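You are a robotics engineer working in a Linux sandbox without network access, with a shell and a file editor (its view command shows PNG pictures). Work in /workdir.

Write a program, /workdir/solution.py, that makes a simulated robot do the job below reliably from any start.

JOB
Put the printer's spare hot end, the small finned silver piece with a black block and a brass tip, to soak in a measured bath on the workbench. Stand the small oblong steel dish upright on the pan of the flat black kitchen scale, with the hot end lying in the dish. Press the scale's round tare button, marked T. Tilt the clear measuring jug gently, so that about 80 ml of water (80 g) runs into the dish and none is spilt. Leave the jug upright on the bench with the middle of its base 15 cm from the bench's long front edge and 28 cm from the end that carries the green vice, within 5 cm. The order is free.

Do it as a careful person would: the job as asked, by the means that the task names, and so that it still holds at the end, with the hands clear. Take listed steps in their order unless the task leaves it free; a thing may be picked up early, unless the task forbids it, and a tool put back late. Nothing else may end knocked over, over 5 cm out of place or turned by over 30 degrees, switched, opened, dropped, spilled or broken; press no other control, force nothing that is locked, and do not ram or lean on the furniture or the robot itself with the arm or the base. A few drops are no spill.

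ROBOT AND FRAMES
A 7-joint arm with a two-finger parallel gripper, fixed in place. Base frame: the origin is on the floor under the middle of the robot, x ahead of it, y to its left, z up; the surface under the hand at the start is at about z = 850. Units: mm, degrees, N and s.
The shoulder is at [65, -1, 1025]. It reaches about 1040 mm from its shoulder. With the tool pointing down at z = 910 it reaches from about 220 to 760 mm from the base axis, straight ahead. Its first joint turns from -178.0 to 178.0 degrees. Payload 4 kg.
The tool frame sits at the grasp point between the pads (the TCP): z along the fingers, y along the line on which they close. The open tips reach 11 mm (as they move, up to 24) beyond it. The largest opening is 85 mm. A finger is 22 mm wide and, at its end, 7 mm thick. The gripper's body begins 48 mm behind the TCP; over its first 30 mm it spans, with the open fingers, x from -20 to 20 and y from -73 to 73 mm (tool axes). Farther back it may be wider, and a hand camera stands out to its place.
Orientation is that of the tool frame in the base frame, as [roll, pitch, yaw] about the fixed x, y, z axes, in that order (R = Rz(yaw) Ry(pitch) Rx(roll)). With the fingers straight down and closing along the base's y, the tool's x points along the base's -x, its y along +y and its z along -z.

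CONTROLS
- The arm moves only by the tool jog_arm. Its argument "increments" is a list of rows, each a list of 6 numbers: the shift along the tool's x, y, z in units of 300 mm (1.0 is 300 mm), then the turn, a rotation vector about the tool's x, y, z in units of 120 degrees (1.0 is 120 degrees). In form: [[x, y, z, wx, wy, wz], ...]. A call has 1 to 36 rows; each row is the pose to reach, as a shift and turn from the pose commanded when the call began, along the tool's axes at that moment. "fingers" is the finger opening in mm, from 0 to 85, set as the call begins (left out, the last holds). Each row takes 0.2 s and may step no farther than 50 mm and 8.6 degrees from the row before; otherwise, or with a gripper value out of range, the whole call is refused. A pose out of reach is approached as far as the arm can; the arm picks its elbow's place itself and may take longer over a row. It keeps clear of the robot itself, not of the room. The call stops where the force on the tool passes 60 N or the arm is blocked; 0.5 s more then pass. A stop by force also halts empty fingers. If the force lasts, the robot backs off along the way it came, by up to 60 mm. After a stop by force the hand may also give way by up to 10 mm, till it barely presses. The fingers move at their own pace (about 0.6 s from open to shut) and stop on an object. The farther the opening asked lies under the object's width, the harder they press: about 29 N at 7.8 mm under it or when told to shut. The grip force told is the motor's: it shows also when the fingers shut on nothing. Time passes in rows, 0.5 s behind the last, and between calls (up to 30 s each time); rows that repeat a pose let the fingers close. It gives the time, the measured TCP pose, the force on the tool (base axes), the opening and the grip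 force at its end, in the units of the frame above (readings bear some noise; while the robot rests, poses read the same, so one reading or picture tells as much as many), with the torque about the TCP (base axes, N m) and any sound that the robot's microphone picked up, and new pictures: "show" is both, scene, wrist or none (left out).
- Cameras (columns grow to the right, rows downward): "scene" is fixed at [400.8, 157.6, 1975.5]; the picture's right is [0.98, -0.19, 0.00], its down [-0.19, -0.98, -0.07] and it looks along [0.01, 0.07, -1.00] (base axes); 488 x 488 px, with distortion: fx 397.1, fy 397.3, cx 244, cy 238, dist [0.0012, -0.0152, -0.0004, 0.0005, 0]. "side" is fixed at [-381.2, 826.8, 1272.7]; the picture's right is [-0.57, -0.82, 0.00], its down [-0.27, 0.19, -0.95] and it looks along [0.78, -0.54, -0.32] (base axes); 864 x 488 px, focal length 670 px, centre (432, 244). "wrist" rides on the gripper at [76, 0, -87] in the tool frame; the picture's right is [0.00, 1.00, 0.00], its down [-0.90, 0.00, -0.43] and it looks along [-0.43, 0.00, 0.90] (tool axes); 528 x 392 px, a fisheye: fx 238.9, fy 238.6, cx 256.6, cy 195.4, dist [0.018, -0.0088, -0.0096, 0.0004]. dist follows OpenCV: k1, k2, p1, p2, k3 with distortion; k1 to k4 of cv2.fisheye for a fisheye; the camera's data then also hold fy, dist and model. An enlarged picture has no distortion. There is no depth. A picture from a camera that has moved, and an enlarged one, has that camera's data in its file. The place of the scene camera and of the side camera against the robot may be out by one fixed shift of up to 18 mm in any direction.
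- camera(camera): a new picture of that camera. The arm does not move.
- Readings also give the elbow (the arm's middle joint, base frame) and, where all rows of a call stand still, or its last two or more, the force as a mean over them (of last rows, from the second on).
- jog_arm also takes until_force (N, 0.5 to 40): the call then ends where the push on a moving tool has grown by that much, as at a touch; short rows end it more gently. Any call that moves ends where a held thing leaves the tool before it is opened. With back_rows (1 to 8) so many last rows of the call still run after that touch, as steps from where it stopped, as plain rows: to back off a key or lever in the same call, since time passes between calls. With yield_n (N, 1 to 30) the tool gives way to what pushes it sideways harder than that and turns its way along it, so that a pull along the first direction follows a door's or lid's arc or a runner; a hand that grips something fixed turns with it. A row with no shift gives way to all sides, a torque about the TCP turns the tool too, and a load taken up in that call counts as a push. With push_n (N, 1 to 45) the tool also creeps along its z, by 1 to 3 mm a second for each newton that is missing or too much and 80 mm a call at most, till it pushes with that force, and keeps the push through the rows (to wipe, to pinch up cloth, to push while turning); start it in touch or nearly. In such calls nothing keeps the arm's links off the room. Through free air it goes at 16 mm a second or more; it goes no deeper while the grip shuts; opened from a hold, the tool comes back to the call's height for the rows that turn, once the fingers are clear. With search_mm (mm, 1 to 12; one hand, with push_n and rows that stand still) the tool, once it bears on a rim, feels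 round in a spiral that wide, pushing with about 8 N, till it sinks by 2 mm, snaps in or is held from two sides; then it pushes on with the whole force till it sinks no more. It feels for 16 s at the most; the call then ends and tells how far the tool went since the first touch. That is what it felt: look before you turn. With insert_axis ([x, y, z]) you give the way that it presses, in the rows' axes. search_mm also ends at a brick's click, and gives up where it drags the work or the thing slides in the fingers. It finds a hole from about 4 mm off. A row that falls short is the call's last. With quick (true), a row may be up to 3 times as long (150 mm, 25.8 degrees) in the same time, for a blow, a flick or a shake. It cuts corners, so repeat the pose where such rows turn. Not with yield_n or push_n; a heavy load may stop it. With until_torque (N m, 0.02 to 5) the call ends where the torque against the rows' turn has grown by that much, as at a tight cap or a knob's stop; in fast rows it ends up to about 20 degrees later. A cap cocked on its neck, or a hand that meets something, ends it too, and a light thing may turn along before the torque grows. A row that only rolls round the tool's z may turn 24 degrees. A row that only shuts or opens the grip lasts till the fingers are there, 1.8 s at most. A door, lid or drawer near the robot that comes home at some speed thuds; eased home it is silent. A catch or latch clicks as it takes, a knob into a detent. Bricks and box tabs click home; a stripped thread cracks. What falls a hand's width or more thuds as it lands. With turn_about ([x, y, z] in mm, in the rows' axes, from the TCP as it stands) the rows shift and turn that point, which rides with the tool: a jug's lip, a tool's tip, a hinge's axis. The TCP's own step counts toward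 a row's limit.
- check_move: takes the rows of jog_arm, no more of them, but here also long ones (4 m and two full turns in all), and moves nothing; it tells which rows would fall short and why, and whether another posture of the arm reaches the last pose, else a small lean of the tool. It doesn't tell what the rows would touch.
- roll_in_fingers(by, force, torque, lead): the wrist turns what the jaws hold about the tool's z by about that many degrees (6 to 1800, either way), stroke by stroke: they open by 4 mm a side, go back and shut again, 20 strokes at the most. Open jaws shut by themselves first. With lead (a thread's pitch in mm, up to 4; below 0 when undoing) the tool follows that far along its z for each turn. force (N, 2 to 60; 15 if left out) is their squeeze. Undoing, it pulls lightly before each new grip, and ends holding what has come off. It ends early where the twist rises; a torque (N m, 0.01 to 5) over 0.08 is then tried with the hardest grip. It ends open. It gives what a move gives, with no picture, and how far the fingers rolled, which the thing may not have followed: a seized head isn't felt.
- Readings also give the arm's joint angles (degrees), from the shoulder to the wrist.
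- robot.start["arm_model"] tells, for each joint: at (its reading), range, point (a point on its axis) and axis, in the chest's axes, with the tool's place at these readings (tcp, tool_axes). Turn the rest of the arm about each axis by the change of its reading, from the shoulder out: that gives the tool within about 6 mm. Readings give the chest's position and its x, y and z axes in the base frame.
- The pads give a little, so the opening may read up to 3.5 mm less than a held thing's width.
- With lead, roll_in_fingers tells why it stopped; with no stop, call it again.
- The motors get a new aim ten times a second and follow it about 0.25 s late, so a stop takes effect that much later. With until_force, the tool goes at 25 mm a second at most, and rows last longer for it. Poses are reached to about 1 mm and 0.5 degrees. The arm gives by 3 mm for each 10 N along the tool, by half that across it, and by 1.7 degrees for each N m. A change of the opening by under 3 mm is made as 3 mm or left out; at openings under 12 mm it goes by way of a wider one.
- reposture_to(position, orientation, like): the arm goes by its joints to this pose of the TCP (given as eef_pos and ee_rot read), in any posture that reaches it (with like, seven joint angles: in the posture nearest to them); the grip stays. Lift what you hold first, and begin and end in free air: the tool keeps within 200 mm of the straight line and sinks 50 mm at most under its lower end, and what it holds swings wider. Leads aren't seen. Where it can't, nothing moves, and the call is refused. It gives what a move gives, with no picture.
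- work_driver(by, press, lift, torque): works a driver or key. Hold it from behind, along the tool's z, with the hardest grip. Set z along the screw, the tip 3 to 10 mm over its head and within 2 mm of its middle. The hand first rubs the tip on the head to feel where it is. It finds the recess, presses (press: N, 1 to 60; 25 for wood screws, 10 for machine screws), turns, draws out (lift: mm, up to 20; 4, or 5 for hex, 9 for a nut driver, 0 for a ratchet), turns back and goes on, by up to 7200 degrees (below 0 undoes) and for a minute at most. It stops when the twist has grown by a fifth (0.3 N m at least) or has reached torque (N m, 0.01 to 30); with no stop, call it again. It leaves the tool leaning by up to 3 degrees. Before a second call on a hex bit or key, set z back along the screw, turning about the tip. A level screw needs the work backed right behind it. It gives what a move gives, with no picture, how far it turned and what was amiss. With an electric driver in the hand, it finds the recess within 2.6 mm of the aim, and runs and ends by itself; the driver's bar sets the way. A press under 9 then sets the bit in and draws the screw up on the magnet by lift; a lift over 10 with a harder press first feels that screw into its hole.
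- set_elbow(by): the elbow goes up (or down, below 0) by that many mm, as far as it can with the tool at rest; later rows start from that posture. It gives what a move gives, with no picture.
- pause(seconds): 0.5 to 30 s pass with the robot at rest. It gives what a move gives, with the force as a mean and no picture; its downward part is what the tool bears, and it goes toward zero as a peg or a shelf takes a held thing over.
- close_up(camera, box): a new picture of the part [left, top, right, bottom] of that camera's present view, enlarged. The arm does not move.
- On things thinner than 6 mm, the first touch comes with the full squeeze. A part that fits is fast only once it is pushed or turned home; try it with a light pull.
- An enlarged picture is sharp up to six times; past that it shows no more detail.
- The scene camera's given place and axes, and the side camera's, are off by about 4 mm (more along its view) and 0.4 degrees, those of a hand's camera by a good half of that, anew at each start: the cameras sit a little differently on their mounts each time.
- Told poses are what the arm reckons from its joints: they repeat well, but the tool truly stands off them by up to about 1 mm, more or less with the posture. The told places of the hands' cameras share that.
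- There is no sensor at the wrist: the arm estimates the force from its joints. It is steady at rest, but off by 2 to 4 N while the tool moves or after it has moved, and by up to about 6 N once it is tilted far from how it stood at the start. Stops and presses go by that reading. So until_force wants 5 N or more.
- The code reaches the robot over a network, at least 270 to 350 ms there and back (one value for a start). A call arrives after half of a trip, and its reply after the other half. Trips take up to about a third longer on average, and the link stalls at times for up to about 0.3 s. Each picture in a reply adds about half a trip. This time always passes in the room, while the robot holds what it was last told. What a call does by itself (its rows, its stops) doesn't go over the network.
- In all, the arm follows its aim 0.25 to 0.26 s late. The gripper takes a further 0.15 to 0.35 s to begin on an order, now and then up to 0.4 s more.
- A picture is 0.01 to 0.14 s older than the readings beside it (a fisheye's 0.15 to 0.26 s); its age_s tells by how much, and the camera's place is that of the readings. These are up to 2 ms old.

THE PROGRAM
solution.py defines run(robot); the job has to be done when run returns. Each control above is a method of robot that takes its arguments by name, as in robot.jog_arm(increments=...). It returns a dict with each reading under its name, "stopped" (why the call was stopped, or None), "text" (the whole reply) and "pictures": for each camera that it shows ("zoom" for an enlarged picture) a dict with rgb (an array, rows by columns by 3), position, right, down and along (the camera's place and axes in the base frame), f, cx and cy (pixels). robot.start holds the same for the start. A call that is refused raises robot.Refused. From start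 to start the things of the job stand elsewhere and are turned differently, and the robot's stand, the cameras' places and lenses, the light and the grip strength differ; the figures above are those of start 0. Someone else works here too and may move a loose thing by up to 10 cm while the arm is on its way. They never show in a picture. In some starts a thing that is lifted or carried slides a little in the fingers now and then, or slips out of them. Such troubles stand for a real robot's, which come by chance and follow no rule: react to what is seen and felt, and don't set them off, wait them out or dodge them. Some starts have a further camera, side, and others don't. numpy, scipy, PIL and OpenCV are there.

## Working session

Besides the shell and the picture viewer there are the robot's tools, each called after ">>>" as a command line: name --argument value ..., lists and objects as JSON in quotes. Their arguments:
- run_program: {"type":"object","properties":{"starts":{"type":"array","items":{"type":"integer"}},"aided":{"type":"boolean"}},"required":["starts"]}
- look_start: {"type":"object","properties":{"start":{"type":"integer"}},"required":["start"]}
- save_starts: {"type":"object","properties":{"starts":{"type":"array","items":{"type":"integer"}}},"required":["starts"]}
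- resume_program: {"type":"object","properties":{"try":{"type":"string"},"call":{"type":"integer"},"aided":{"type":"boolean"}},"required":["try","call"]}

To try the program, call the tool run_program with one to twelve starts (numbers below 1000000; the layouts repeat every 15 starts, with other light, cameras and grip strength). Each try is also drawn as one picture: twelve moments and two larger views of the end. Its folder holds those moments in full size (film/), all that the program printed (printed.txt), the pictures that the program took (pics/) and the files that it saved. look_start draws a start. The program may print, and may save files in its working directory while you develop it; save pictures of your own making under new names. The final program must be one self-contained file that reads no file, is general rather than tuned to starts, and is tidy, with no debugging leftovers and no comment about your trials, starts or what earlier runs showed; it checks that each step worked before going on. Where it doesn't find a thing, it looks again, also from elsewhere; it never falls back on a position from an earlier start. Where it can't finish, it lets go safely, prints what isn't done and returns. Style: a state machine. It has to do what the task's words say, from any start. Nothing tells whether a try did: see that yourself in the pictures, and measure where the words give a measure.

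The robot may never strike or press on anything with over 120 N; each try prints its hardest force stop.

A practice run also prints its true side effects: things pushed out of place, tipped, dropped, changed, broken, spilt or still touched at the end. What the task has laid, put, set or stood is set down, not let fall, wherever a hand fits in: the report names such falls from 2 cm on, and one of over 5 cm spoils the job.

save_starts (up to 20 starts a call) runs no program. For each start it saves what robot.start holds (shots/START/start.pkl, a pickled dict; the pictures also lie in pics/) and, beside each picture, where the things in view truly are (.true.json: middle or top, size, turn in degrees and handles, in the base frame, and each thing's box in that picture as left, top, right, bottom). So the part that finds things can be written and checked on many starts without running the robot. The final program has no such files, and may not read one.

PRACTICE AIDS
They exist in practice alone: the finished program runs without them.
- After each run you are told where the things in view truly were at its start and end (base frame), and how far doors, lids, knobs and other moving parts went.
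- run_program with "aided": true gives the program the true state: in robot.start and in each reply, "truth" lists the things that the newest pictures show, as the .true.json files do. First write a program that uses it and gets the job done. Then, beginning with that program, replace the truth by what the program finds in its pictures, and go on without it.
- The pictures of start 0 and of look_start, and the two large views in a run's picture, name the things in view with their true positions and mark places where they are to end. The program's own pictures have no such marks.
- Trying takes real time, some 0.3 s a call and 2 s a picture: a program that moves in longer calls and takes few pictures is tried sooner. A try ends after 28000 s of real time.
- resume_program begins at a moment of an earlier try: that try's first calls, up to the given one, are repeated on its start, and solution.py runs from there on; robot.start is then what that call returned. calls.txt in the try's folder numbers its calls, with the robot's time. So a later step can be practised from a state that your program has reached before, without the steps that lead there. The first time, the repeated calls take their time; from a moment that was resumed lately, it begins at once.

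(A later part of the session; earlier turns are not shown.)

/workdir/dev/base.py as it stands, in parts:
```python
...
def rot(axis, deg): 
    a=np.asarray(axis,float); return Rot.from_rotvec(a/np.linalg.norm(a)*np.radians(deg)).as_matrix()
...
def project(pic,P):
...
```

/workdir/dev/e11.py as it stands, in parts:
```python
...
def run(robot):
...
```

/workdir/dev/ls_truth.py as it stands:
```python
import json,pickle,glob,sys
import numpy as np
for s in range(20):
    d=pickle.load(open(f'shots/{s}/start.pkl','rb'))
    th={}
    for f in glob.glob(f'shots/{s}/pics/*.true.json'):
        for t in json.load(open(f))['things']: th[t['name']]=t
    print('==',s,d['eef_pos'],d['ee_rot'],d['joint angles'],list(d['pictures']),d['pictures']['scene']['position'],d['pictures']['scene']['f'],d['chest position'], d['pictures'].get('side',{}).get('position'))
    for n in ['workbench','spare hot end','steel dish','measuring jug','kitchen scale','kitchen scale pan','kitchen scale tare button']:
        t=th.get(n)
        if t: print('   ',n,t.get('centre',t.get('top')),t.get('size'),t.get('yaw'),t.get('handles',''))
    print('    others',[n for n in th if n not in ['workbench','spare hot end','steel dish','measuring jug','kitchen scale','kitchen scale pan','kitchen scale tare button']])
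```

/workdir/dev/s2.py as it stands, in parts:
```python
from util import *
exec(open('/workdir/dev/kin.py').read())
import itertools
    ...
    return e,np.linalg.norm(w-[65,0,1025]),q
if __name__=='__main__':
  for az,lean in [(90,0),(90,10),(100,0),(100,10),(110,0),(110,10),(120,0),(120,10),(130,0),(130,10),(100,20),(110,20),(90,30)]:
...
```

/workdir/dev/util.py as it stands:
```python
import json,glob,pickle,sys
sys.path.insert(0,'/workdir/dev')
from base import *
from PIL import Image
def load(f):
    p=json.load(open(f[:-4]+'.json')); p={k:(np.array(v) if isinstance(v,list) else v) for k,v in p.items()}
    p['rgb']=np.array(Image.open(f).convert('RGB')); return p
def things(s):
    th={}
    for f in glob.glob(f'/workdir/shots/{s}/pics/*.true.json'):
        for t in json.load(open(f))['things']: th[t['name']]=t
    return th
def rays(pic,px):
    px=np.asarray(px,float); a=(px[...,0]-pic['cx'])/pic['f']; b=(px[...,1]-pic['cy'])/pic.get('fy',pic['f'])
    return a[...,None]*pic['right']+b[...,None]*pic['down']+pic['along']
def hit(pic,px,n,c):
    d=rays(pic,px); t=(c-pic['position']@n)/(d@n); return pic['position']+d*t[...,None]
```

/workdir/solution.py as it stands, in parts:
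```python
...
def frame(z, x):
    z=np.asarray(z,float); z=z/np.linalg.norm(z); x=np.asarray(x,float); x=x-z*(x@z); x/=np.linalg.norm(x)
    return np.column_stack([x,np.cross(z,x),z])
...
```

```bash
cd /workdir; cat > dev/lg.py <<'EOF'
from util import *
def log(run):
    L=pickle.load(open(f'/workdir/runs/{run}/log.pkl' if not run.startswith('/') else run,'rb'))
    for e in L:
        p=e['pic']; p['rgb']=cv2.imdecode(p.pop('png'),1)
        for k in ('position','right','down','along'): p[k]=np.array(p[k],float)
    return L
def sheet(ims,out,cols,cell,labels=None):
    ims=[cv2.resize(np.dstack([i]*3) if i.ndim==2 else i,(cell,int(i.shape[0]*cell/i.shape[1])),interpolation=cv2.INTER_AREA if i.shape[1]>cell else cv2.INTER_LINEAR) for i in ims]
    h=max(i.shape[0] for i in ims); S=np.zeros((h*((len(ims)+cols-1)//cols),cell*cols,3),np.uint8)
    for k,i in enumerate(ims):
        i=np.ascontiguousarray(np.clip(i,0,255).astype(np.uint8))
        if labels: cv2.putText(i,str(labels[k]),(3,12),0,.42,(255,0,255),1,cv2.LINE_AA)
        S[h*(k//cols):h*(k//cols)+i.shape[0],cell*(k%cols):cell*(k%cols+1)]=i
    cv2.imwrite('/workdir/dev/'+out,S[...,::-1])
if __name__=='__main__':
    import re
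    L=[e for r in sys.argv[4:] for e in log(r) if re.search(sys.argv[1],e['tag']+' '+e['cam'])]
    sheet([e['pic']['rgb'] for e in L],'m0.png',int(sys.argv[2]),int(sys.argv[3]),[e['tag'] for e in L])
EOF
cd dev; python lg.py '(look.*(wrist|zoom)|far|near)' 5 390 014_start3
```

```text
(no output)
```

View /workdir/dev/m0.png

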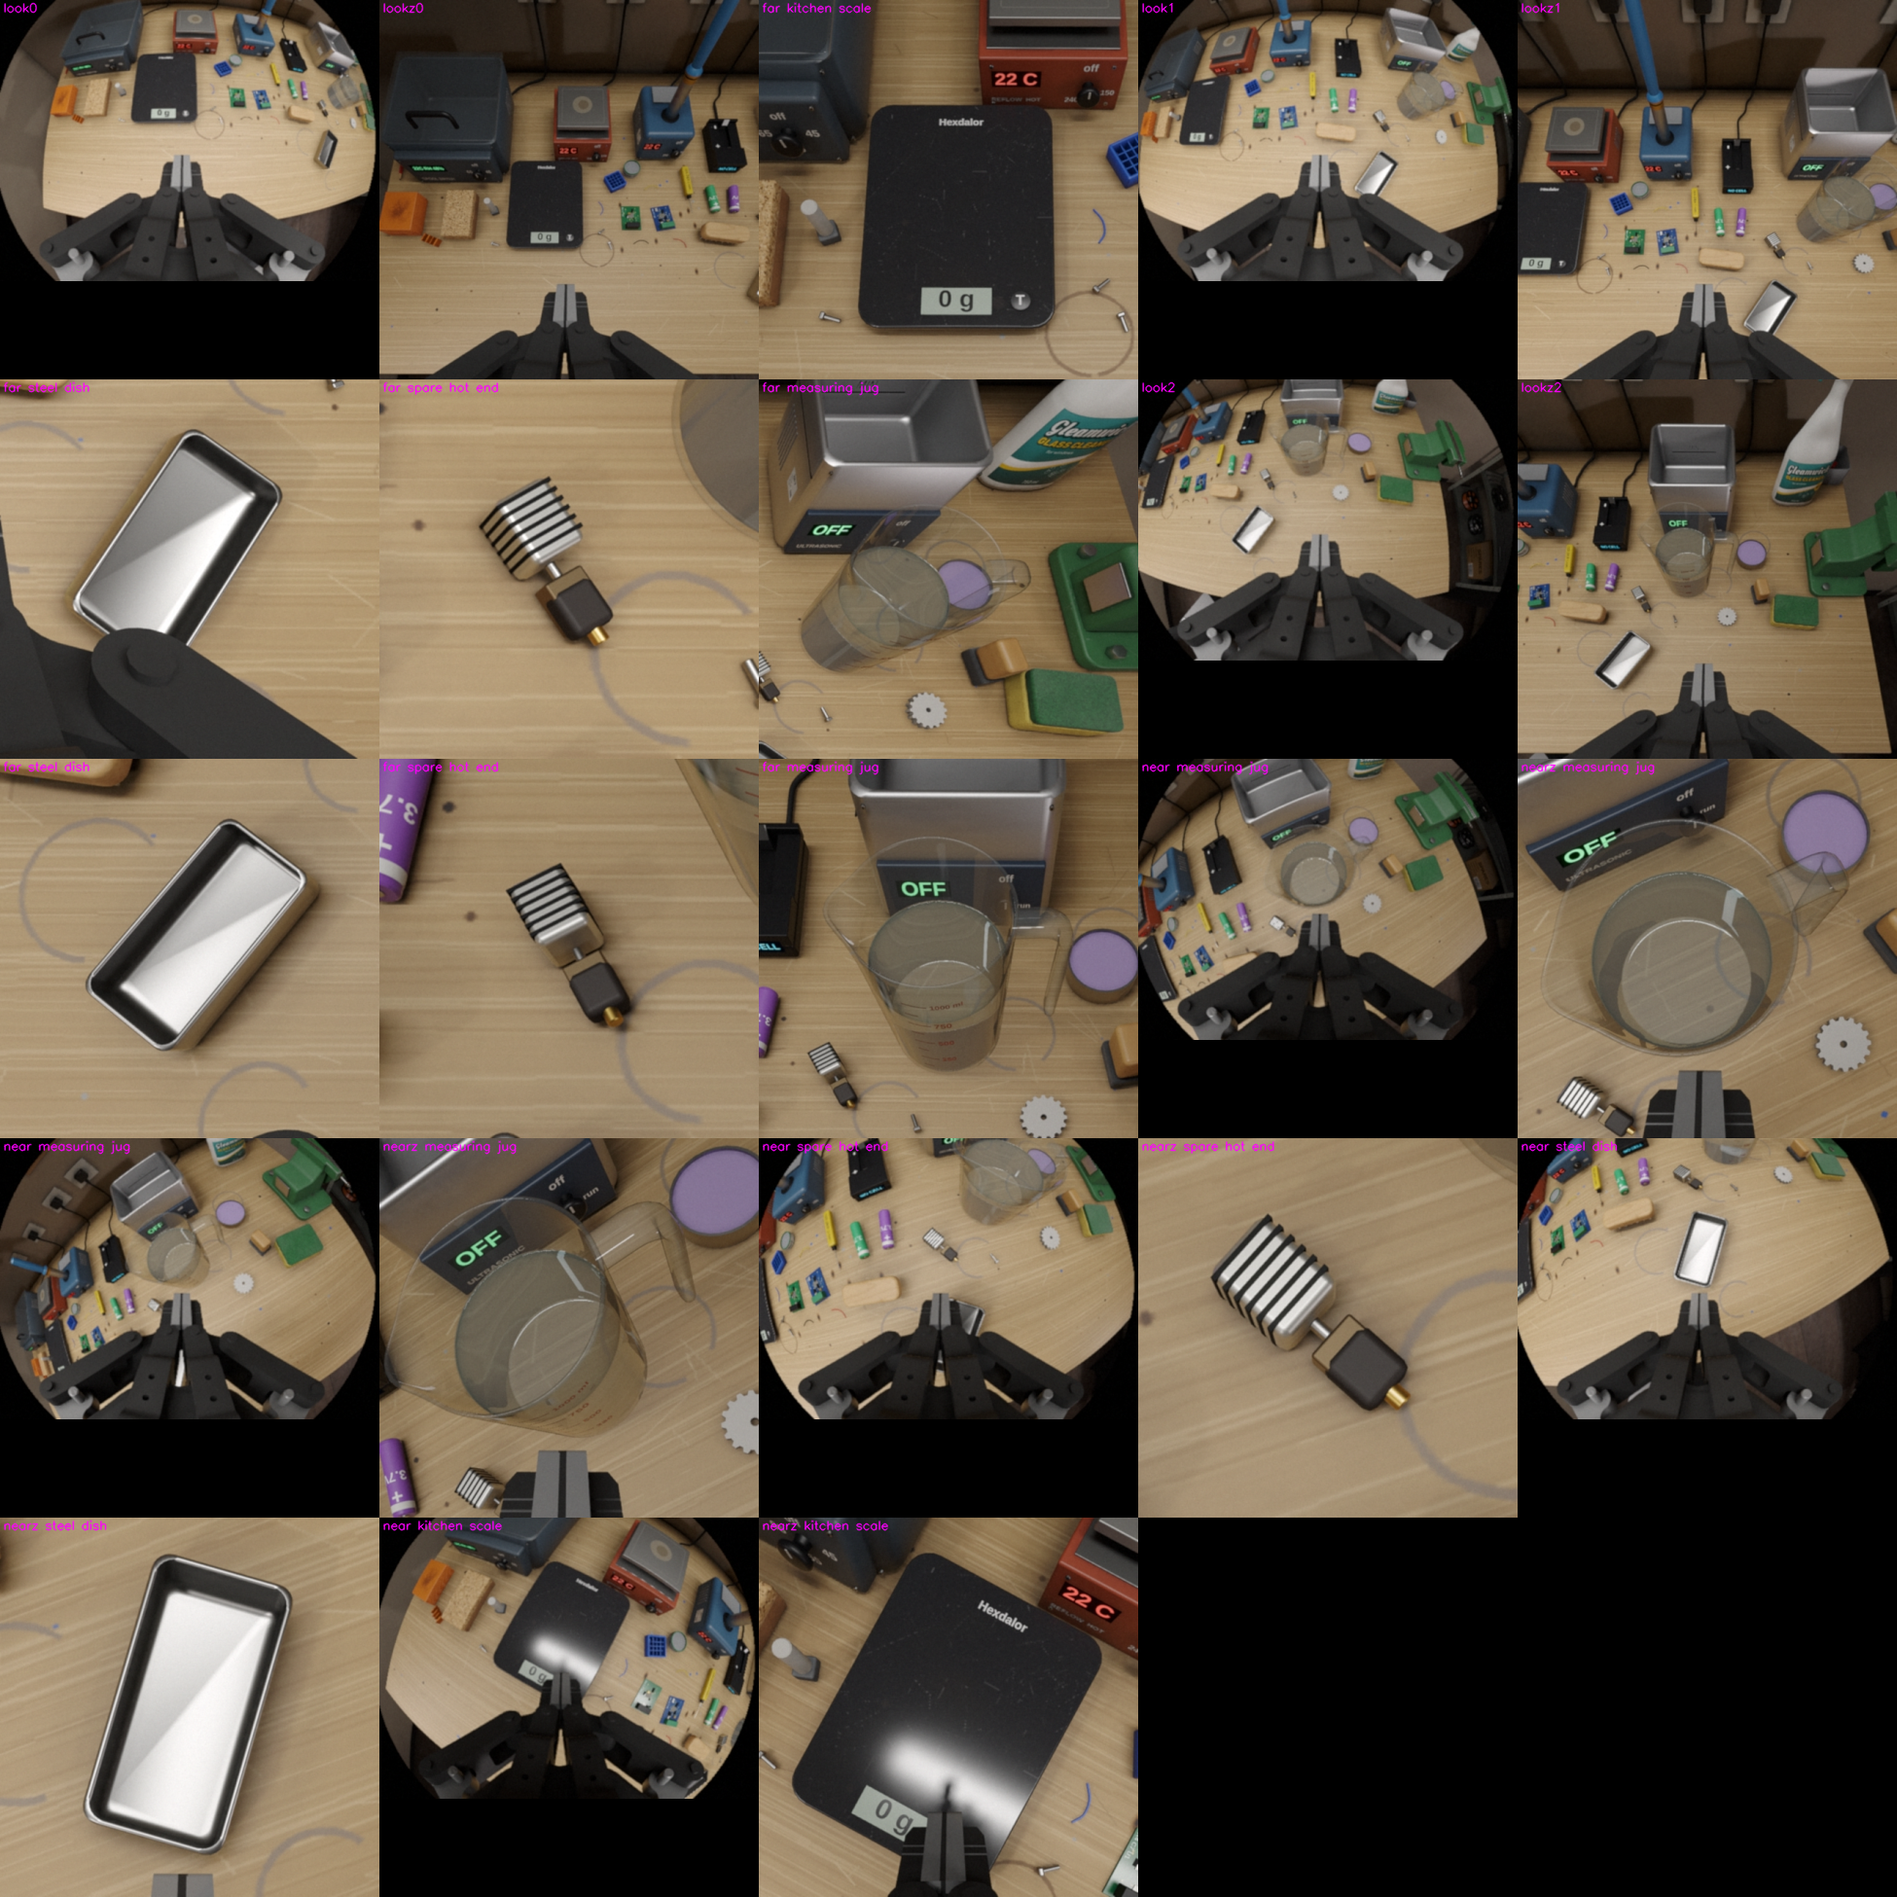

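```bash
cd /workdir/dev; cat > s5.py <<'EOF'
from lg import *
L=log('014_start3')
def rect(pic,c,yaw,z,hx,hy,k):
    xs=np.arange(-hx,hx,1/k); ys=np.arange(hy,-hy,-1/k); X,Y=np.meshgrid(xs,ys); Q=rot(Z,yaw)
    P=np.array([c[0],c[1],z])+X[...,None]*Q[:,0]+Y[...,None]*Q[:,1]; px=project(pic,P).astype(np.float32)
    im=cv2.remap(pic['rgb'],px[...,0],px[...,1],cv2.INTER_CUBIC)
    for x in range(-int(hx)//10*10,int(hx),10):
        for y in range(-int(hy)//10*10,int(hy),10): cv2.circle(im,(int((x+hx)*k),int((hy-y)*k)),2 if x%50==0 and y%50==0 else 1,(255,0,0) if x and y else (0,0,255),-1)
    return im
ims=[]
for e in L:
    t=e['tag']
    if t in('nearz spare hot end',):
        o=e['truth']['spare hot end']; ims+= [rect(e['pic'],o['centre'],o['yaw'],z,40,40,8) for z in (872,)]
    if t=='nearz steel dish':
        o=e['truth']['steel dish']; ims.append(rect(e['pic'],o['centre'],o['yaw'],878,70,70,640/140))
    if t=='far kitchen scale':
        o=e['truth']['kitchen scale']; ims.append(rect(e['pic'],o['centre'],o['yaw'],868,120,120,640/240))
    if 'jug' in t and t.startswith(('nearz',)):
        o=e['truth']['measuring jug']; ims.append(rect(e['pic'],np.array(o['centre'])-13.5*U,o['yaw'],995,110,110,640/220))
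e=[e for e in L if e['tag']=='far measuring jug'][-1]; o=e['truth']['measuring jug']; ims.append(rect(e['pic'],np.array(o['centre'])-13.5*U,o['yaw'],995,110,110,640/220))
sheet(ims,'m0.png',3,640)
EOF
python s5.py
```

```text
(no output)
```

View /workdir/dev/m0.png

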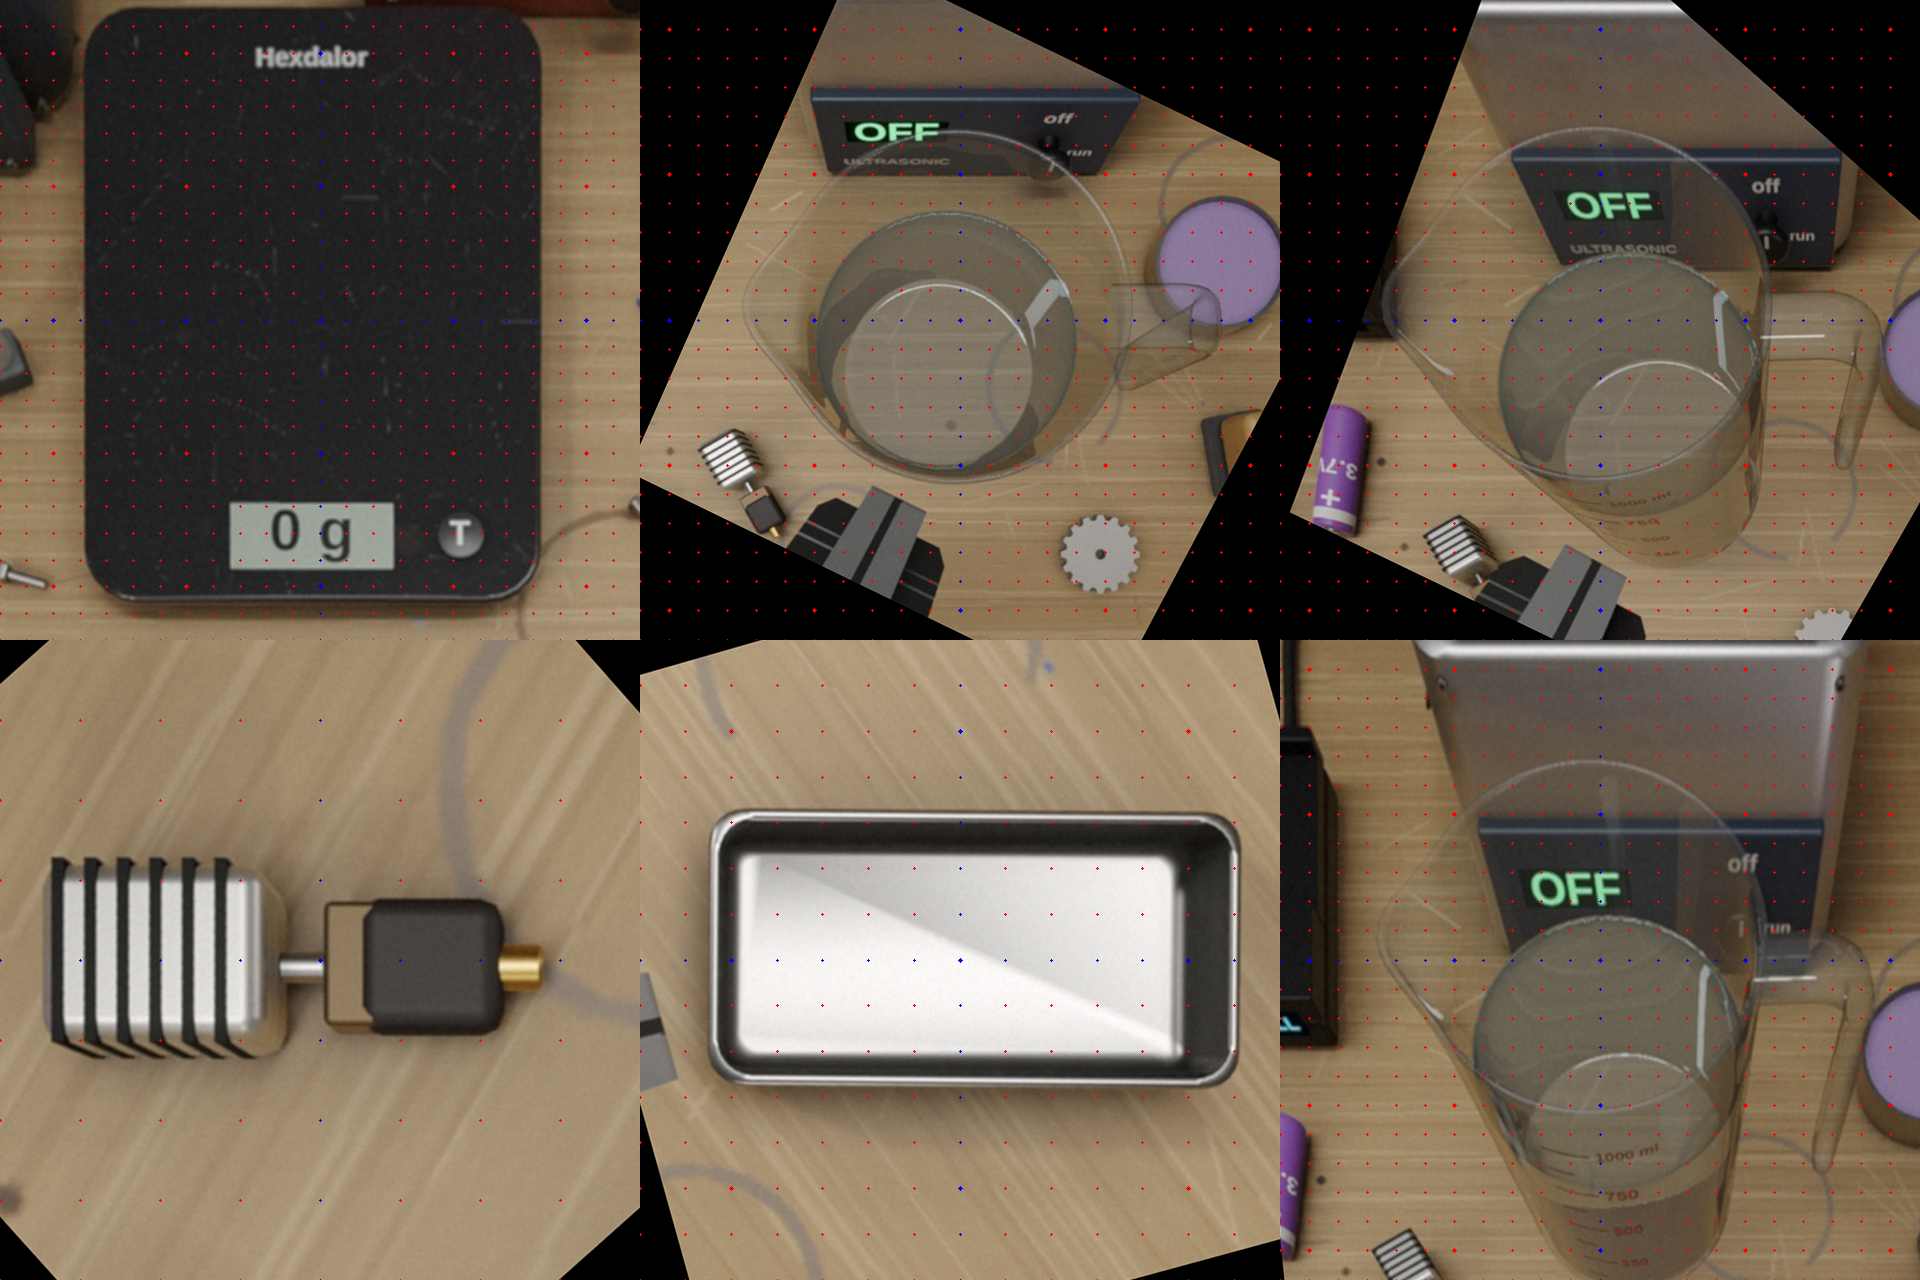

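```bash
cd /workdir/dev; cat > p_geo.py <<'EOF'
import numpy as np
import cv2
from scipy import ndimage
from scipy.optimize import least_squares, minimize
from scipy.spatial.transform import Rotation

# Lengths are in mm and angles in degrees. A thing's pose is (origin, axes).
BENCH_Z = 850.0
UP = np.array([0.0, 0.0, 1.0])
SHOULDER = np.array([65.0, 0.0, 1025.0])
TIP = 24.0                                   # fingertips beyond the TCP
CAMERA_AT = np.array([76.0, 0.0, -87.0])     # wrist camera, tool frame
CAMERA_LEAN = 25.6


class Trouble(Exception):
    """A step did not work; the text says what was seen or felt."""


# ---------------------------------------------------------------- geometry

def unit(v):
    return np.asarray(v, float) / np.linalg.norm(v)


def flat(v):
    return np.array([v[0], v[1], 0.0])


def at_height(p, z):
    return np.array([p[0], p[1], z])


def turn(axis, degrees):
    return Rotation.from_rotvec(unit(axis) * np.radians(degrees)).as_matrix()


def turn_vector(R):
    return np.degrees(Rotation.from_matrix(R).as_rotvec())


def by_vector(degrees):
    return Rotation.from_rotvec(np.radians(degrees)).as_matrix()


def bearing(v):
    return np.degrees(np.arctan2(v[1], v[0]))


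def wrap(degrees):
    return (degrees + 180) % 360 - 180


def tool_axes(z, x):
    z = unit(z)
    x = unit(x - z * (x @ z))
    return np.column_stack([x, np.cross(z, x), z])


def project(pic, points):
    """Pixel places of base-frame points in a picture."""
    d = np.asarray(points, float) - pic["position"]
    x, y, z = d @ pic["right"], d @ pic["down"], d @ pic["along"]
    k = pic.get("dist")
    if pic.get("model") == "fisheye":
        r = np.hypot(x, y) + 1e-9
        t = np.minimum(np.arctan2(r, z), 1.4)
        s = t * np.polyval([k[3], k[2], k[1], k[0], 1], t * t) / r
        a, b = x * s, y * s
    else:
        a, b = x / np.maximum(z, 1), y / np.maximum(z, 1)
        if k is not None:
            s = np.polyval([k[4], k[1], k[0], 1], np.minimum(a * a + b * b, 1.5))
            a, b = a * s, b * s
    return np.stack([pic["cx"] + pic["f"] * a, pic["cy"] + pic.get("fy", pic["f"]) * b], -1)
EOF
cat > p_arm.py <<'EOF'


# --------------------------------------------------------------------- arm

class Arm:
    """Moves the tool through poses given in the base frame."""

    def __init__(self, robot):
        self.robot = robot
        self.note(robot.start)

    def note(self, reply):
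        self.reply = reply
        self.p = np.array(reply["eef_pos"], float)
        self.R = Rotation.from_euler("xyz", reply["ee_rot"], degrees=True).as_matrix()
        self.gap = reply["finger_gap"]
        self.stopped = reply.get("stopped")

    def rows(self, poses, start=None):
        p0, R0 = start or (self.p, self.R)
        return [np.r_[R0.T @ (p - p0) / 300, turn_vector(R0.T @ R) / 120].tolist() for p, R in poses]

    def follow(self, poses, start=None, **options):
        """Runs the poses; False if the arm was stopped on the way."""
        for i in range(0, len(poses), 36):
            part = poses[i:i + 36]
            self.note(self.robot.jog_arm(increments=self.rows(part, start), **options))
            if self.stopped:
                return False
            start = part[-1] if np.linalg.norm(part[-1][0] - self.p) < 6 else None
        return True

    @staticmethod
    def wrist_twist(p, R):
        """How far the camera side of the hand is turned from facing outward."""
        return wrap(bearing(R[:, 0] + 0.3 * np.cross(R[:, 1], -UP)) - bearing(p - SHOULDER))

    def path(self, p, R, step, spin):
        """An eased line on which the last joint stays off its end stop."""
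        swing = wrap(bearing(p - SHOULDER) - bearing(self.p - SHOULDER))
        yaw = swing + self.wrist_twist(p, R) - self.wrist_twist(self.p, self.R)
        rest = turn_vector(self.R.T @ turn(UP, -yaw) @ R)
        need = max(np.linalg.norm(p - self.p) / step, (abs(yaw) + np.linalg.norm(rest)) / spin)
        t = np.linspace(0, 1, int(1.5 * need) + 2)[1:]
        return [(self.p + (p - self.p) * s, turn(UP, yaw * s) @ self.R @ by_vector(rest * s))
                for s in t * t * (3 - 2 * t)]

    def move(self, p, R=None, step=45, spin=8, **options):
        """A free move, which has to arrive."""
        R = self.R if R is None else R
        arrived = self.follow(self.path(p, R, step, spin), **options)
        if not arrived or np.linalg.norm(self.p - p) > 12:
            raise Trouble("the hand did not get where it was sent (%s)" % (self.stopped or "out of reach"))

    def feel(self, p, force=7, step=2.5):
        """A slow straight move that ends at a touch; True if it touched."""
        n = int(np.linalg.norm(p - self.p) / step) + 1
        poses = [(self.p + (p - self.p) * s, self.R) for s in np.arange(1, n + 1) / n]
        return not self.follow(poses, until_force=force)

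    def fingers(self, opening):
        self.note(self.robot.jog_arm(increments=[[0] * 6] * 5, fingers=opening))

    def travel(self, p, R, over, **options):
        """Goes to a pose by way of the height 'over'."""
        if self.p[2] < over - 5:
            self.move(at_height(self.p, over))
        self.move(at_height(p, max(over, p[2])), R, **options)
        self.raise_elbow()
        if p[2] < over:
            self.move(p, R)

    def raise_elbow(self):
        if abs(self.reply["joint angles"][2]) > 20:
            self.note(self.robot.set_elbow(by=300))

    def reaches(self, p, R, margin=8):
        wrist = p - 310 * R[:, 2]
        return np.linalg.norm(wrist - SHOULDER) < 735 - margin and abs(self.wrist_twist(p, R)) < 150


def view_pose(camera, target, top):
    """The tool pose that puts the wrist camera at 'camera', aimed at 'target'."""
    R = tool_axes(target - camera, top) @ turn([0, 1, 0], CAMERA_LEAN)
    return camera - R @ CAMERA_AT, R
EOF
cat > e12.py <<'EOF'
import pickle
np.set_printoptions(precision=2, suppress=True, linewidth=160)
U=np.array([1,-1,0])/2**.5; V=np.array([1,1,0])/2**.5
LOG=[]; T={}
def rec(a,tag,rep):
    tr={t['name']:t for t in rep.get('truth',[])}
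    for k,p in rep['pictures'].items():
        for n in ('position','right','down','along'): p[n]=np.array(p[n],float)
        q=dict(p); q['png']=cv2.imencode('.png',q.pop('rgb'))[1]
        LOG.append(dict(tag=tag,cam=k,pic=q,truth=tr,p=a.p,R=a.R,gap=a.gap))
    T.update(tr); return p
def snap(a,tag,cam='wrist'): return rec(a,tag,a.robot.camera(camera=cam))
def zoomon(a,pic,P,r,tag,cam='wrist'):
    half=max(33,pic['f']*r/np.linalg.norm(P-pic['position'])); c=project(pic,P); h,w=pic['rgb'].shape[:2]
    half=min(half,h/2-1); x=int(np.clip(c[0]-half,0,w-2*half-1)); y=int(np.clip(c[1]-half,0,h-2*half-1))
    return rec(a,tag,a.robot.close_up(camera=cam,box=[x,y,x+int(2*half),y+int(2*half)]))
def say(a,tag):
    l=a.reply; print(tag,'t',l['time'],'p',l['eef_pos'],'F',l['force'],'M',l['moment'],'gap',l['finger_gap'],l['finger_force'],'q',np.round(l['joint angles']),l['stopped'])
def tr(n): t=T[n]; print('    ',n,t['centre'],t['yaw'],t['tilt']); return t
def near(a,n,r,hgt):
    P=np.array(T[n]['centre']); out=unit(flat(P-SHOULDER))
    C=at_height(P-out*60,850+hgt); a.travel(*view_pose(C,P-out*(20+r*.7),out),1070,fingers=0)
    pic=snap(a,'near '+n); zoomon(a,pic,P,r,'nearz '+n); return tr(n)
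def jug_truth(t):
    c=np.array(t['centre']); h=np.array(t['handles'][0])
    best=None
    for s in (-5,5):
        def res(x):
            Q=turn(UP,x[2])@turn([0,1,0],x[1])@turn([1,0,0],x[0]); ext=np.abs(Q[2])@t['size']/2
            return np.r_[c+Q@[80,0,8]-h,np.degrees(np.arccos(min(1,Q[2,2])))-t['tilt'],x[2]-t['yaw'],2*ext-np.diff(t['foot_top_z'])]
        r=least_squares(res,[s,-t['tilt']*.9,t['yaw']])
        if best is None or r.cost<best.cost: best=r
    x=best.x; Q=turn(UP,x[2])@turn([0,1,0],x[1])@turn([1,0,0],x[0]); return c+Q@[-13.5,0,-72.5],Q,x
def rim_grasp(az=115,lean=32,depth=14,tap=.08):
    n=turn(UP,-az)@[1,0,0]; tg=np.cross(UP,n); up=UP*np.cos(tap)+n*np.sin(tap); l=np.radians(lean)
    return n*(56-depth*.06)+UP*(145-depth),tool_axes(-up*np.cos(l)-tg*np.sin(l),tg)
def clear_of_jug(p,R):
    t=T['measuring jug']; e=turn(UP,t['yaw'])@[1,0,0]; ax=np.array(t['centre'])-13.5*e
    S=np.array([[0,35,-25,18],[0,-35,-25,18],[0,50,-60,22],[0,-50,-60,22],[0,0,-100,42],[0,0,-150,45],[81,0,-100,26],[55,20,-150,28],[55,-20,-150,28],[-35,0,-100,25]])
    P=p+S[:,:3]@R.T; d=(P-ax)*[1,1,0]; s=np.clip(d@e,-62,88)
    side=np.minimum(np.linalg.norm(d,axis=1)-60,np.linalg.norm(d-s[:,None]*e,axis=1)-14)
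    return (np.hypot(np.maximum(side,0),np.maximum(P[:,2]-995,0))-S[:,3]).min()
def main(robot):
    a=Arm(robot); rec(a,'start',robot.start)
    front=np.array(T['workbench'].get('top',T['workbench'].get('centre')))@V-290; endu=np.array(T['workbench'].get('top',T['workbench'].get('centre')))@U+710
    looks=[(-270,140),(340,140)]
    if a.p@U>46: looks=looks[::-1]
    for i,(du,dv) in enumerate(looks):
        C=(46+du)*U+(front+dv)*V+1270*UP; p,R=view_pose(C,C+40*V-420*UP,V)
        if i: a.move(46*U+(front+210)*V+1170*UP,R)
        a.travel(p,R,1100,fingers=0); say(a,'look'); snap(a,'look%d'%i)
        rec(a,'lookz%d'%i,robot.close_up(camera='wrist',box=[110,0,404,294])); snap(a,'looks%d'%i,'scene')
    sc=near(a,'kitchen scale',135,330); sc=np.array(sc['centre']); pan=at_height(sc+18*V,868); btn=at_height(sc+55*U-86*V,871); disp=at_height(sc-86*V,868)
    spot=pan+10*V
    d=near(a,'steel dish',80,280); e=turn(UP,d['yaw'])@[1,0,0]; c=[]
    for s in (1,-1):
        for w in (1,-1):
            R=tool_axes(-UP,s*e); g=at_height(np.array(d['centre'])+29*w*R[:,1],850+9+TIP)
            if a.reaches(g,R): c.append((min(25,clear_of_jug(g,R))-abs(a.wrist_twist(g,R))/20,w,g,R))
    _,w,g,R=max(c,key=lambda x:x[0]); print('dish clear',clear_of_jug(g,R),w)
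    a.travel(g+70*UP,R,1060,fingers=26); snap(a,'pre dish'); a.move(g+25*UP); a.feel(g,step=5); a.fingers(0); say(a,'dish'); snap(a,'grip dish')
    a.move(g+50*UP,step=20); snap(a,'held dish'); tr('steel dish'); say(a,'lifted')
    R=tool_axes(-UP,U); g=spot+29*w*R[:,1]+(9+TIP)*UP
    a.travel(g+40*UP,R,1060); snap(a,'over dish'); tr('steel dish'); a.move(g+8*UP); a.feel(g-6*UP,6); say(a,'set'); a.fingers(20); a.move(a.p+50*UP)
    near(a,'steel dish',80,280)
    h=near(a,'spare hot end',55,260); e=turn(UP,h['yaw'])@[1,0,0]; c=[]
    for s in (1,-1):
        for roll in (0,-10,10,-18,18):
          for lean in (0,15):
            R=tool_axes(-UP,s*e)@turn([1,0,0],roll)@turn([0,1,0],lean); g=at_height(np.array(h['centre'])+16*e,856+abs(roll)*.2+lean*.15)-TIP*R[:,2]
            if a.reaches(g,R): c.append((min(15,clear_of_jug(g,R))-abs(a.wrist_twist(g,R))/40-abs(roll)/4-lean/4,s,roll,lean,g,R))
    _,s,roll,lean,g,R=max(c,key=lambda x:x[0]); print('hot clear',clear_of_jug(g,R),s,roll,lean,a.wrist_twist(g,R))
    a.travel(g-70*R[:,2],R,1060,fingers=36); snap(a,'pre hot'); a.move(g-25*R[:,2]); a.feel(g,step=5); a.fingers(0); say(a,'hot'); snap(a,'grip hot'); tr('spare hot end')
    a.move(g-50*R[:,2],step=20); snap(a,'held hot'); tr('spare hot end'); say(a,'lifted')
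    R=tool_axes(-UP,U)@turn([0,1,0],lean); g=spot+(-18+16*s)*U+(2+6+lean*.15)*UP-TIP*R[:,2]
    a.travel(g+45*UP,R,1060); snap(a,'over hot'); tr('spare hot end'); a.move(g+28*UP); a.feel(g-6*UP,6); say(a,'lay'); a.fingers(a.gap+5); say(a,'open'); a.move(a.p+20*UP,step=10); snap(a,'left hot'); tr('steel dish'); a.move(a.p+30*UP)
    near(a,'steel dish',80,280); tr('spare hot end')
    R=tool_axes(-UP,unit(U+V)); a.travel(btn+(TIP+12)*UP,R,1000,fingers=0); a.feel(btn+(TIP-6)*UP,7,2); say(a,'press'); a.move(a.p+40*UP)
    near(a,'kitchen scale',135,330)
    t=near(a,'measuring jug',115,400); o,Q,_=jug_truth(t); h,G=rim_grasp(); g,R=o+Q@h,Q@G
    a.travel(g+55*UP-15*R[:,2],R,1080,fingers=30); pic=snap(a,'pre jug'); say(a,'pre'); a.move(g+42*UP); a.feel(g,step=5); a.fingers(0); say(a,'jug')
    def inhand(tag):
        snap(a,tag); rec(a,tag+' z',robot.close_up(camera='wrist',box=[40,0,340,300])); o,Q,x=jug_truth(T['measuring jug']); J=a.R.T@Q; b=a.R.T@(o-a.p)
        print('    ',tag,'rpy',x,'in hand: turn',turn_vector(G@J),'lip off',G@(b+J@[-74,0,143])+h-[-74,0,143],'gap',a.gap); return b,J
    inhand('grip jug'); a.move(g+60*UP,step=10); say(a,'lift'); b,J=inhand('held jug')
    def pose(th,extra=0):
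        Q=turn(V,-th)@turn(UP,-45); c,s=np.cos(np.radians(th)),np.sin(np.radians(th))
        L=spot-5*U; L[2]=880+143*c-22*s+np.interp(th,[20,35],[30,0])+extra; R=Q@J.T
        return L-R@(b+J@[-74,0,143]),R
    p,R=pose(0); a.move((a.p+p)/2-50*V,R,step=25); b,J=inhand('held jug'); a.move(p,R,step=25); say(a,'at pan'); b,J=inhand('held jug')
    a.follow([pose(t) for t in np.arange(1,16,1.)]); b,J=inhand('tilt jug')
    a.follow([pose(t) for t in np.arange(16,31,1.)]); say(a,'30'); b,J=inhand('tilt jug')
    pic=snap(a,'pour'); zoomon(a,pic,disp,45,'disp')
def run(robot):
    try: main(robot)
    finally: pickle.dump(LOG,open('log.pkl','wb'))
EOF
cat p_geo.py p_arm.py e12.py > ../solution.py
```

```text
(no output)
```

>>> run_program --starts '[5]' --aided true

```text
start 5: the program crashed; ended at 56 s after 31 calls; force stops 0; side effects: flux dish is still touched; picture: runs/015_start5/film.png
truly, at the start (base frame, mm): spare hot end middle [501.0, 273.0, 861.0], turned -60.0 degrees; steel dish middle [587.0, 340.0, 864.0], turned -139.0 degrees; kitchen scale tare button middle [171.0, 564.0, 869.0], slid to -0.0 (shut 0.0, open 2.0); measuring jug middle [650.0, 226.0, 922.0], turned -45.0 degrees; workbench top [368.0, 382.0, 850.0], turned -135.0 degrees; kitchen scale pan top [206.0, 677.0, 868.0], turned -45.0 degrees; green circuit board middle [311.0, 502.0, 858.0], turned -135.0 degrees; blue circuit board middle [364.0, 449.0, 858.0], turned -125.0 degrees
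truly, at the end (base frame, mm): spare hot end middle [501.0, 273.0, 861.0], turned -60.0 degrees; steel dish middle [342.0, 557.0, 1039.0], turned 165.0 degrees; kitchen scale tare button middle [171.0, 564.0, 869.0], slid to -0.0 (shut 0.0, open 2.0); measuring jug middle [650.0, 226.0, 922.0], turned -45.0 degrees; workbench top [368.0, 382.0, 850.0], turned -135.0 degrees; kitchen scale pan top [206.0, 677.0, 868.0], turned -45.0 degrees; cordless soldering iron middle [509.0, 594.0, 1029.0], turned -135.0 degrees; hot plate dial middle [353.0, 658.0, 880.0], turned to 0.0 degrees (shut 0.0, open 220.0); half printed block middle [350.0, 591.0, 858.0], turned -108.0 degrees; solder paste tin middle [404.0, 586.0, 858.0], turned -45.0 degrees; yellow wire end middle [406.0, 520.0, 851.0], turned -25.0 degrees; soldering dial middle [485.0, 533.0, 886.0], turned to 0.0 degrees (shut 0.0, open 220.0); green circuit board middle [311.0, 502.0, 858.0], turned -135.0 degrees; reflow hot plate middle [389.0, 743.0, 890.0], turned -135.0 degrees; soldering station middle [523.0, 608.0, 925.0], turned -135.0 degrees; blue circuit board middle [364.0, 449.0, 858.0], turned -125.0 degrees
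truly, parts that move: kitchen scale tare button slides from 0 (shut) to 2 (open) mm: -0 at the start, -0 to -0 on the way, -0 at the end; hot plate dial turns from 0 (shut) to 220 (open) degrees: 0 at the start, 0 to 0 on the way, 0 at the end; dryer dial turns from 0 (shut) to 270 (open) degrees: 0 at the start, 0 to 0 on the way, 0 at the end; bath dial turns from 0 (shut) to 120 (open) degrees: 0 at the start, 0 to 0 on the way, 0 at the end; soldering dial turns from 0 (shut) to 220 (open) degrees: 0 at the start, 0 to 0 on the way, 0 at the end; sprung charger contact slides from 0 (shut) to 5 (open) mm: -0 at the start, -0 to -0 on the way, -0 at the end
look t 7.2 p [95.7, 413.1, 1156.2] F [0.6, 0.0, 0.4] M [0.09, 0.16, -0.02] gap 0.0 17.2 q [ 89.   0. -15.  94.  28.  71. -65.] None
look t 17.5 p [527.2, -17.8, 1156.9] F [0.6, -0.1, 1.1] M [-0.08, 0.22, -0.08] gap 0.0 17.3 q [107. -14. 116.  86. -14.  70.  60.] None
     kitchen scale [193.0, 664.0, 859.0] -45.0 0
     steel dish [587.0, 340.0, 864.0] -139.0 0
dish clear 8.95776909262218 -1
dish t 47.4 p [567.6, 361.7, 882.7] F [-0.4, -1.2, 1.2] M [0.08, 0.02, 0.08] gap 2.9 18.2 q [ 43.  51.  17.  58. -14.  72.  14.] None
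     steel dish [587.0, 340.0, 914.0] -139.0 0
lifted t 49.7 p [568.1, 361.3, 933.2] F [1.0, 0.2, -1.0] M [-0.04, 0.12, -0.1] gap 2.9 18.2 q [ 42.  49.  17.  53. -13.  79.  13.] None
Traceback (most recent call last):
  File "solution.py", line 255, in run
    try: main(robot)
         ~~~~^^^^^^^
  File "solution.py", line 224, in main
    a.travel(g+40*UP,R,1060); snap(a,'over dish'); tr('steel dish'); a.move(g+8*UP); a.feel(g-6*UP,6); say(a,'set'); a.fingers(20); a.move(a.p+50*UP)
    ~~~~~~~~^^^^^^^^^^^^^^^^
  File "solution.py", line 143, in travel
    self.move(at_height(p, max(over, p[2])), R, **options)
    ~~~~~~~~~^^^^^^^^^^^^^^^^^^^^^^^^^^^^^^^^^^^^^^^^^^^^^
  File "solution.py", line 128, in move
    raise Trouble("the hand did not get where it was sent (%s)" % (self.stopped or "out of reach"))
<run_path>.Trouble: the hand did not get where it was sent (out of reach)
```

```bash
cd /workdir; ls runs | tail -1
```

```text
015_start5
```

```bash
cd /workdir; tail -4 runs/015_start5/calls.txt; ls runs/015_start5; cd dev; python - <<'EOF'
from lg import *
L=log('015_start5')
for e in L[-3:]: print(e['tag'],e['p'])
print(np.linalg.norm(np.array([233+0,663,1060+310])-[65,0,1025]))
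EOF
```

```text
28 49.7 s jog_arm
29 50.0 s camera
30 52.1 s jog_arm
31 56.1 s jog_arm
calls.txt
film
film.png
log.pkl
pics
printed.txt
solution.py
pre dish [568.  362.3 952.5]
grip dish [567.6 361.7 882.7]
held dish [568.1 361.3 933.2]
766.0404689048745
```

```bash
cd /workdir; python dev/ls_truth.py | grep "==" | cut -d"[" -f1-4; python dev/ls_truth.py | grep -E "dish|hot end" | head -30 | awk '{printf "%s%s", $0, (NR%2?" ":"\n")}' | sed 's/\[62.0, 22.0, 22.0\]//;s/\[115.0, 60.0, 28.0\]//'
```

```text
== 0 [141.3, 348.8, 1181.0] [-180.0, 0.0, 180.0] [76.6, 6.5, 0.0, 74.8, 0.0, 98.7, 103.3] 
== 1 [166.9, 337.0, 1129.1] [-180.0, 0.0, -180.0] [72.0, 5.4, -0.2, 85.5, 0.0, 89.1, 107.8] 
== 2 [394.7, 235.4, 1124.9] [-180.0, 0.0, 180.0] [32.4, 13.1, -3.4, 77.0, 0.8, 89.9, 144.3] 
== 3 [372.6, -55.3, 1179.1] [-179.9, 0.1, -179.9] [-124.9, -25.7, -72.5, 79.9, -25.6, 106.5, -133.5] 
== 4 [225.7, 300.7, 1138.6] [180.0, 0.0, -179.9] [60.5, 4.0, -0.4, 85.4, 0.0, 90.7, 119.1] 
== 5 [86.4, 366.0, 1199.6] [179.9, 0.0, 180.0] [87.5, 8.1, 2.3, 69.5, -0.4, 102.4, 94.7] 
== 6 [349.5, 138.9, 1208.3] [180.0, 0.0, 180.0] [25.8, 2.1, 0.4, 74.6, 0.0, 103.4, 154.6] 
== 7 [418.1, 190.8, 1120.6] [-180.0, 0.0, 180.0] [1.4, 15.8, -36.7, 77.5, 9.4, 89.7, 143.0] 
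== 8 [158.3, 341.4, 1204.1] [179.9, 0.0, -179.9] [80.9, 6.4, 8.6, 70.6, -1.0, 103.0, 107.5] 
== 9 [466.8, -82.8, 1111.6] [-180.0, 0.0, 180.0] [13.5, 14.8, 34.6, 79.2, -8.4, 88.4, -159.6] 
== 10 [365.1, 91.3, 1150.2] [-180.0, 0.0, -180.0] [117.7, -20.2, 75.2, 88.4, 19.7, 96.5, 138.9] 
== 11 [202.1, 317.8, 1183.3] [179.9, 0.0, 180.0] [69.1, 5.0, 3.9, 76.1, -0.4, 98.9, 114.8] 
== 12 [235.7, 293.3, 1170.1] [180.0, -0.1, 180.0] [60.5, 4.0, 1.8, 79.6, -0.1, 96.5, 121.3] 
== 13 [268.0, 264.3, 1186.4] [180.0, 0.0, 180.0] [54.3, 3.4, 3.0, 77.2, -0.2, 99.3, 128.7] 
== 14 [370.5, -65.0, 1136.9] [180.0, 0.0, 180.0] [-125.9, -28.7, -71.1, 88.0, -27.6, 100.7, -128.3] 
== 15 [140.7, 349.5, 1181.4] [180.0, 0.1, 179.8] [78.9, 6.5, 2.5, 74.8, -0.2, 98.8, 103.3] 
== 16 [254.9, 276.8, 1110.9] [-180.0, 0.0, -180.0] [53.7, 3.4, -1.0, 91.0, 0.1, 85.5, 125.3] 
== 17 [227.9, 299.3, 1137.4] [180.0, 0.0, 180.0] [60.3, 3.9, -0.2, 85.6, 0.0, 90.4, 119.5] 
== 18 [335.6, 169.8, 1170.7] [-180.0, 0.0, -180.0] [20.0, 1.9, -11.9, 81.8, 0.4, 96.4, 148.1] 
== 19 [451.7, 82.8, 1124.6] [180.0, -0.1, 180.0] [-28.9, 20.8, -60.7, 77.2, 18.0, 92.2, 150.5] 
    spare hot end [525.0, 240.0, 861.0]  -136.0      steel dish [622.0, 304.0, 864.0]  -139.0 
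    spare hot end [512.0, 272.0, 861.0]  176.0      steel dish [587.0, 340.0, 864.0]  -139.0 
    spare hot end [605.0, 237.0, 861.0]  -155.0      steel dish [693.0, 304.0, 864.0]  -139.0 
    spare hot end [597.0, 267.0, 861.0]  -105.0      steel dish [482.0, 190.0, 864.0]  9.0 
    spare hot end [633.0, 232.0, 861.0]  -105.0      steel dish [555.0, 138.0, 864.0]  164.0 
    spare hot end [501.0, 273.0, 861.0]  -60.0      steel dish [587.0, 340.0, 864.0]  -139.0 
    spare hot end [597.0, 267.0, 861.0]  -105.0      steel dish [452.0, 233.0, 864.0]  146.0 
    spare hot end [527.0, 267.0, 861.0]  -105.0      steel dish [433.0, 166.0, 864.0]  114.0 
    spare hot end [599.0, 203.0, 861.0]  35.0      steel dish [513.0, 106.0, 864.0]  -128.0 
    spare hot end [597.0, 197.0, 861.0]  -105.0      steel dish [468.0, 134.0, 864.0]  122.0 
    spare hot end [527.0, 267.0, 861.0]  -105.0      steel dish [389.0, 216.0, 864.0]  -23.0 
    spare hot end [550.0, 243.0, 861.0]  141.0      steel dish [622.0, 304.0, 864.0]  -139.0 
    spare hot end [525.0, 282.0, 861.0]  -100.0      steel dish [373.0, 263.0, 864.0]  -50.0 
    spare hot end [562.0, 232.0, 861.0]  -105.0      steel dish [466.0, 121.0, 864.0]  171.0 
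    spare hot end [536.0, 231.0, 861.0]  -149.0      steel dish [622.0, 304.0, 864.0]  -139.0 
```

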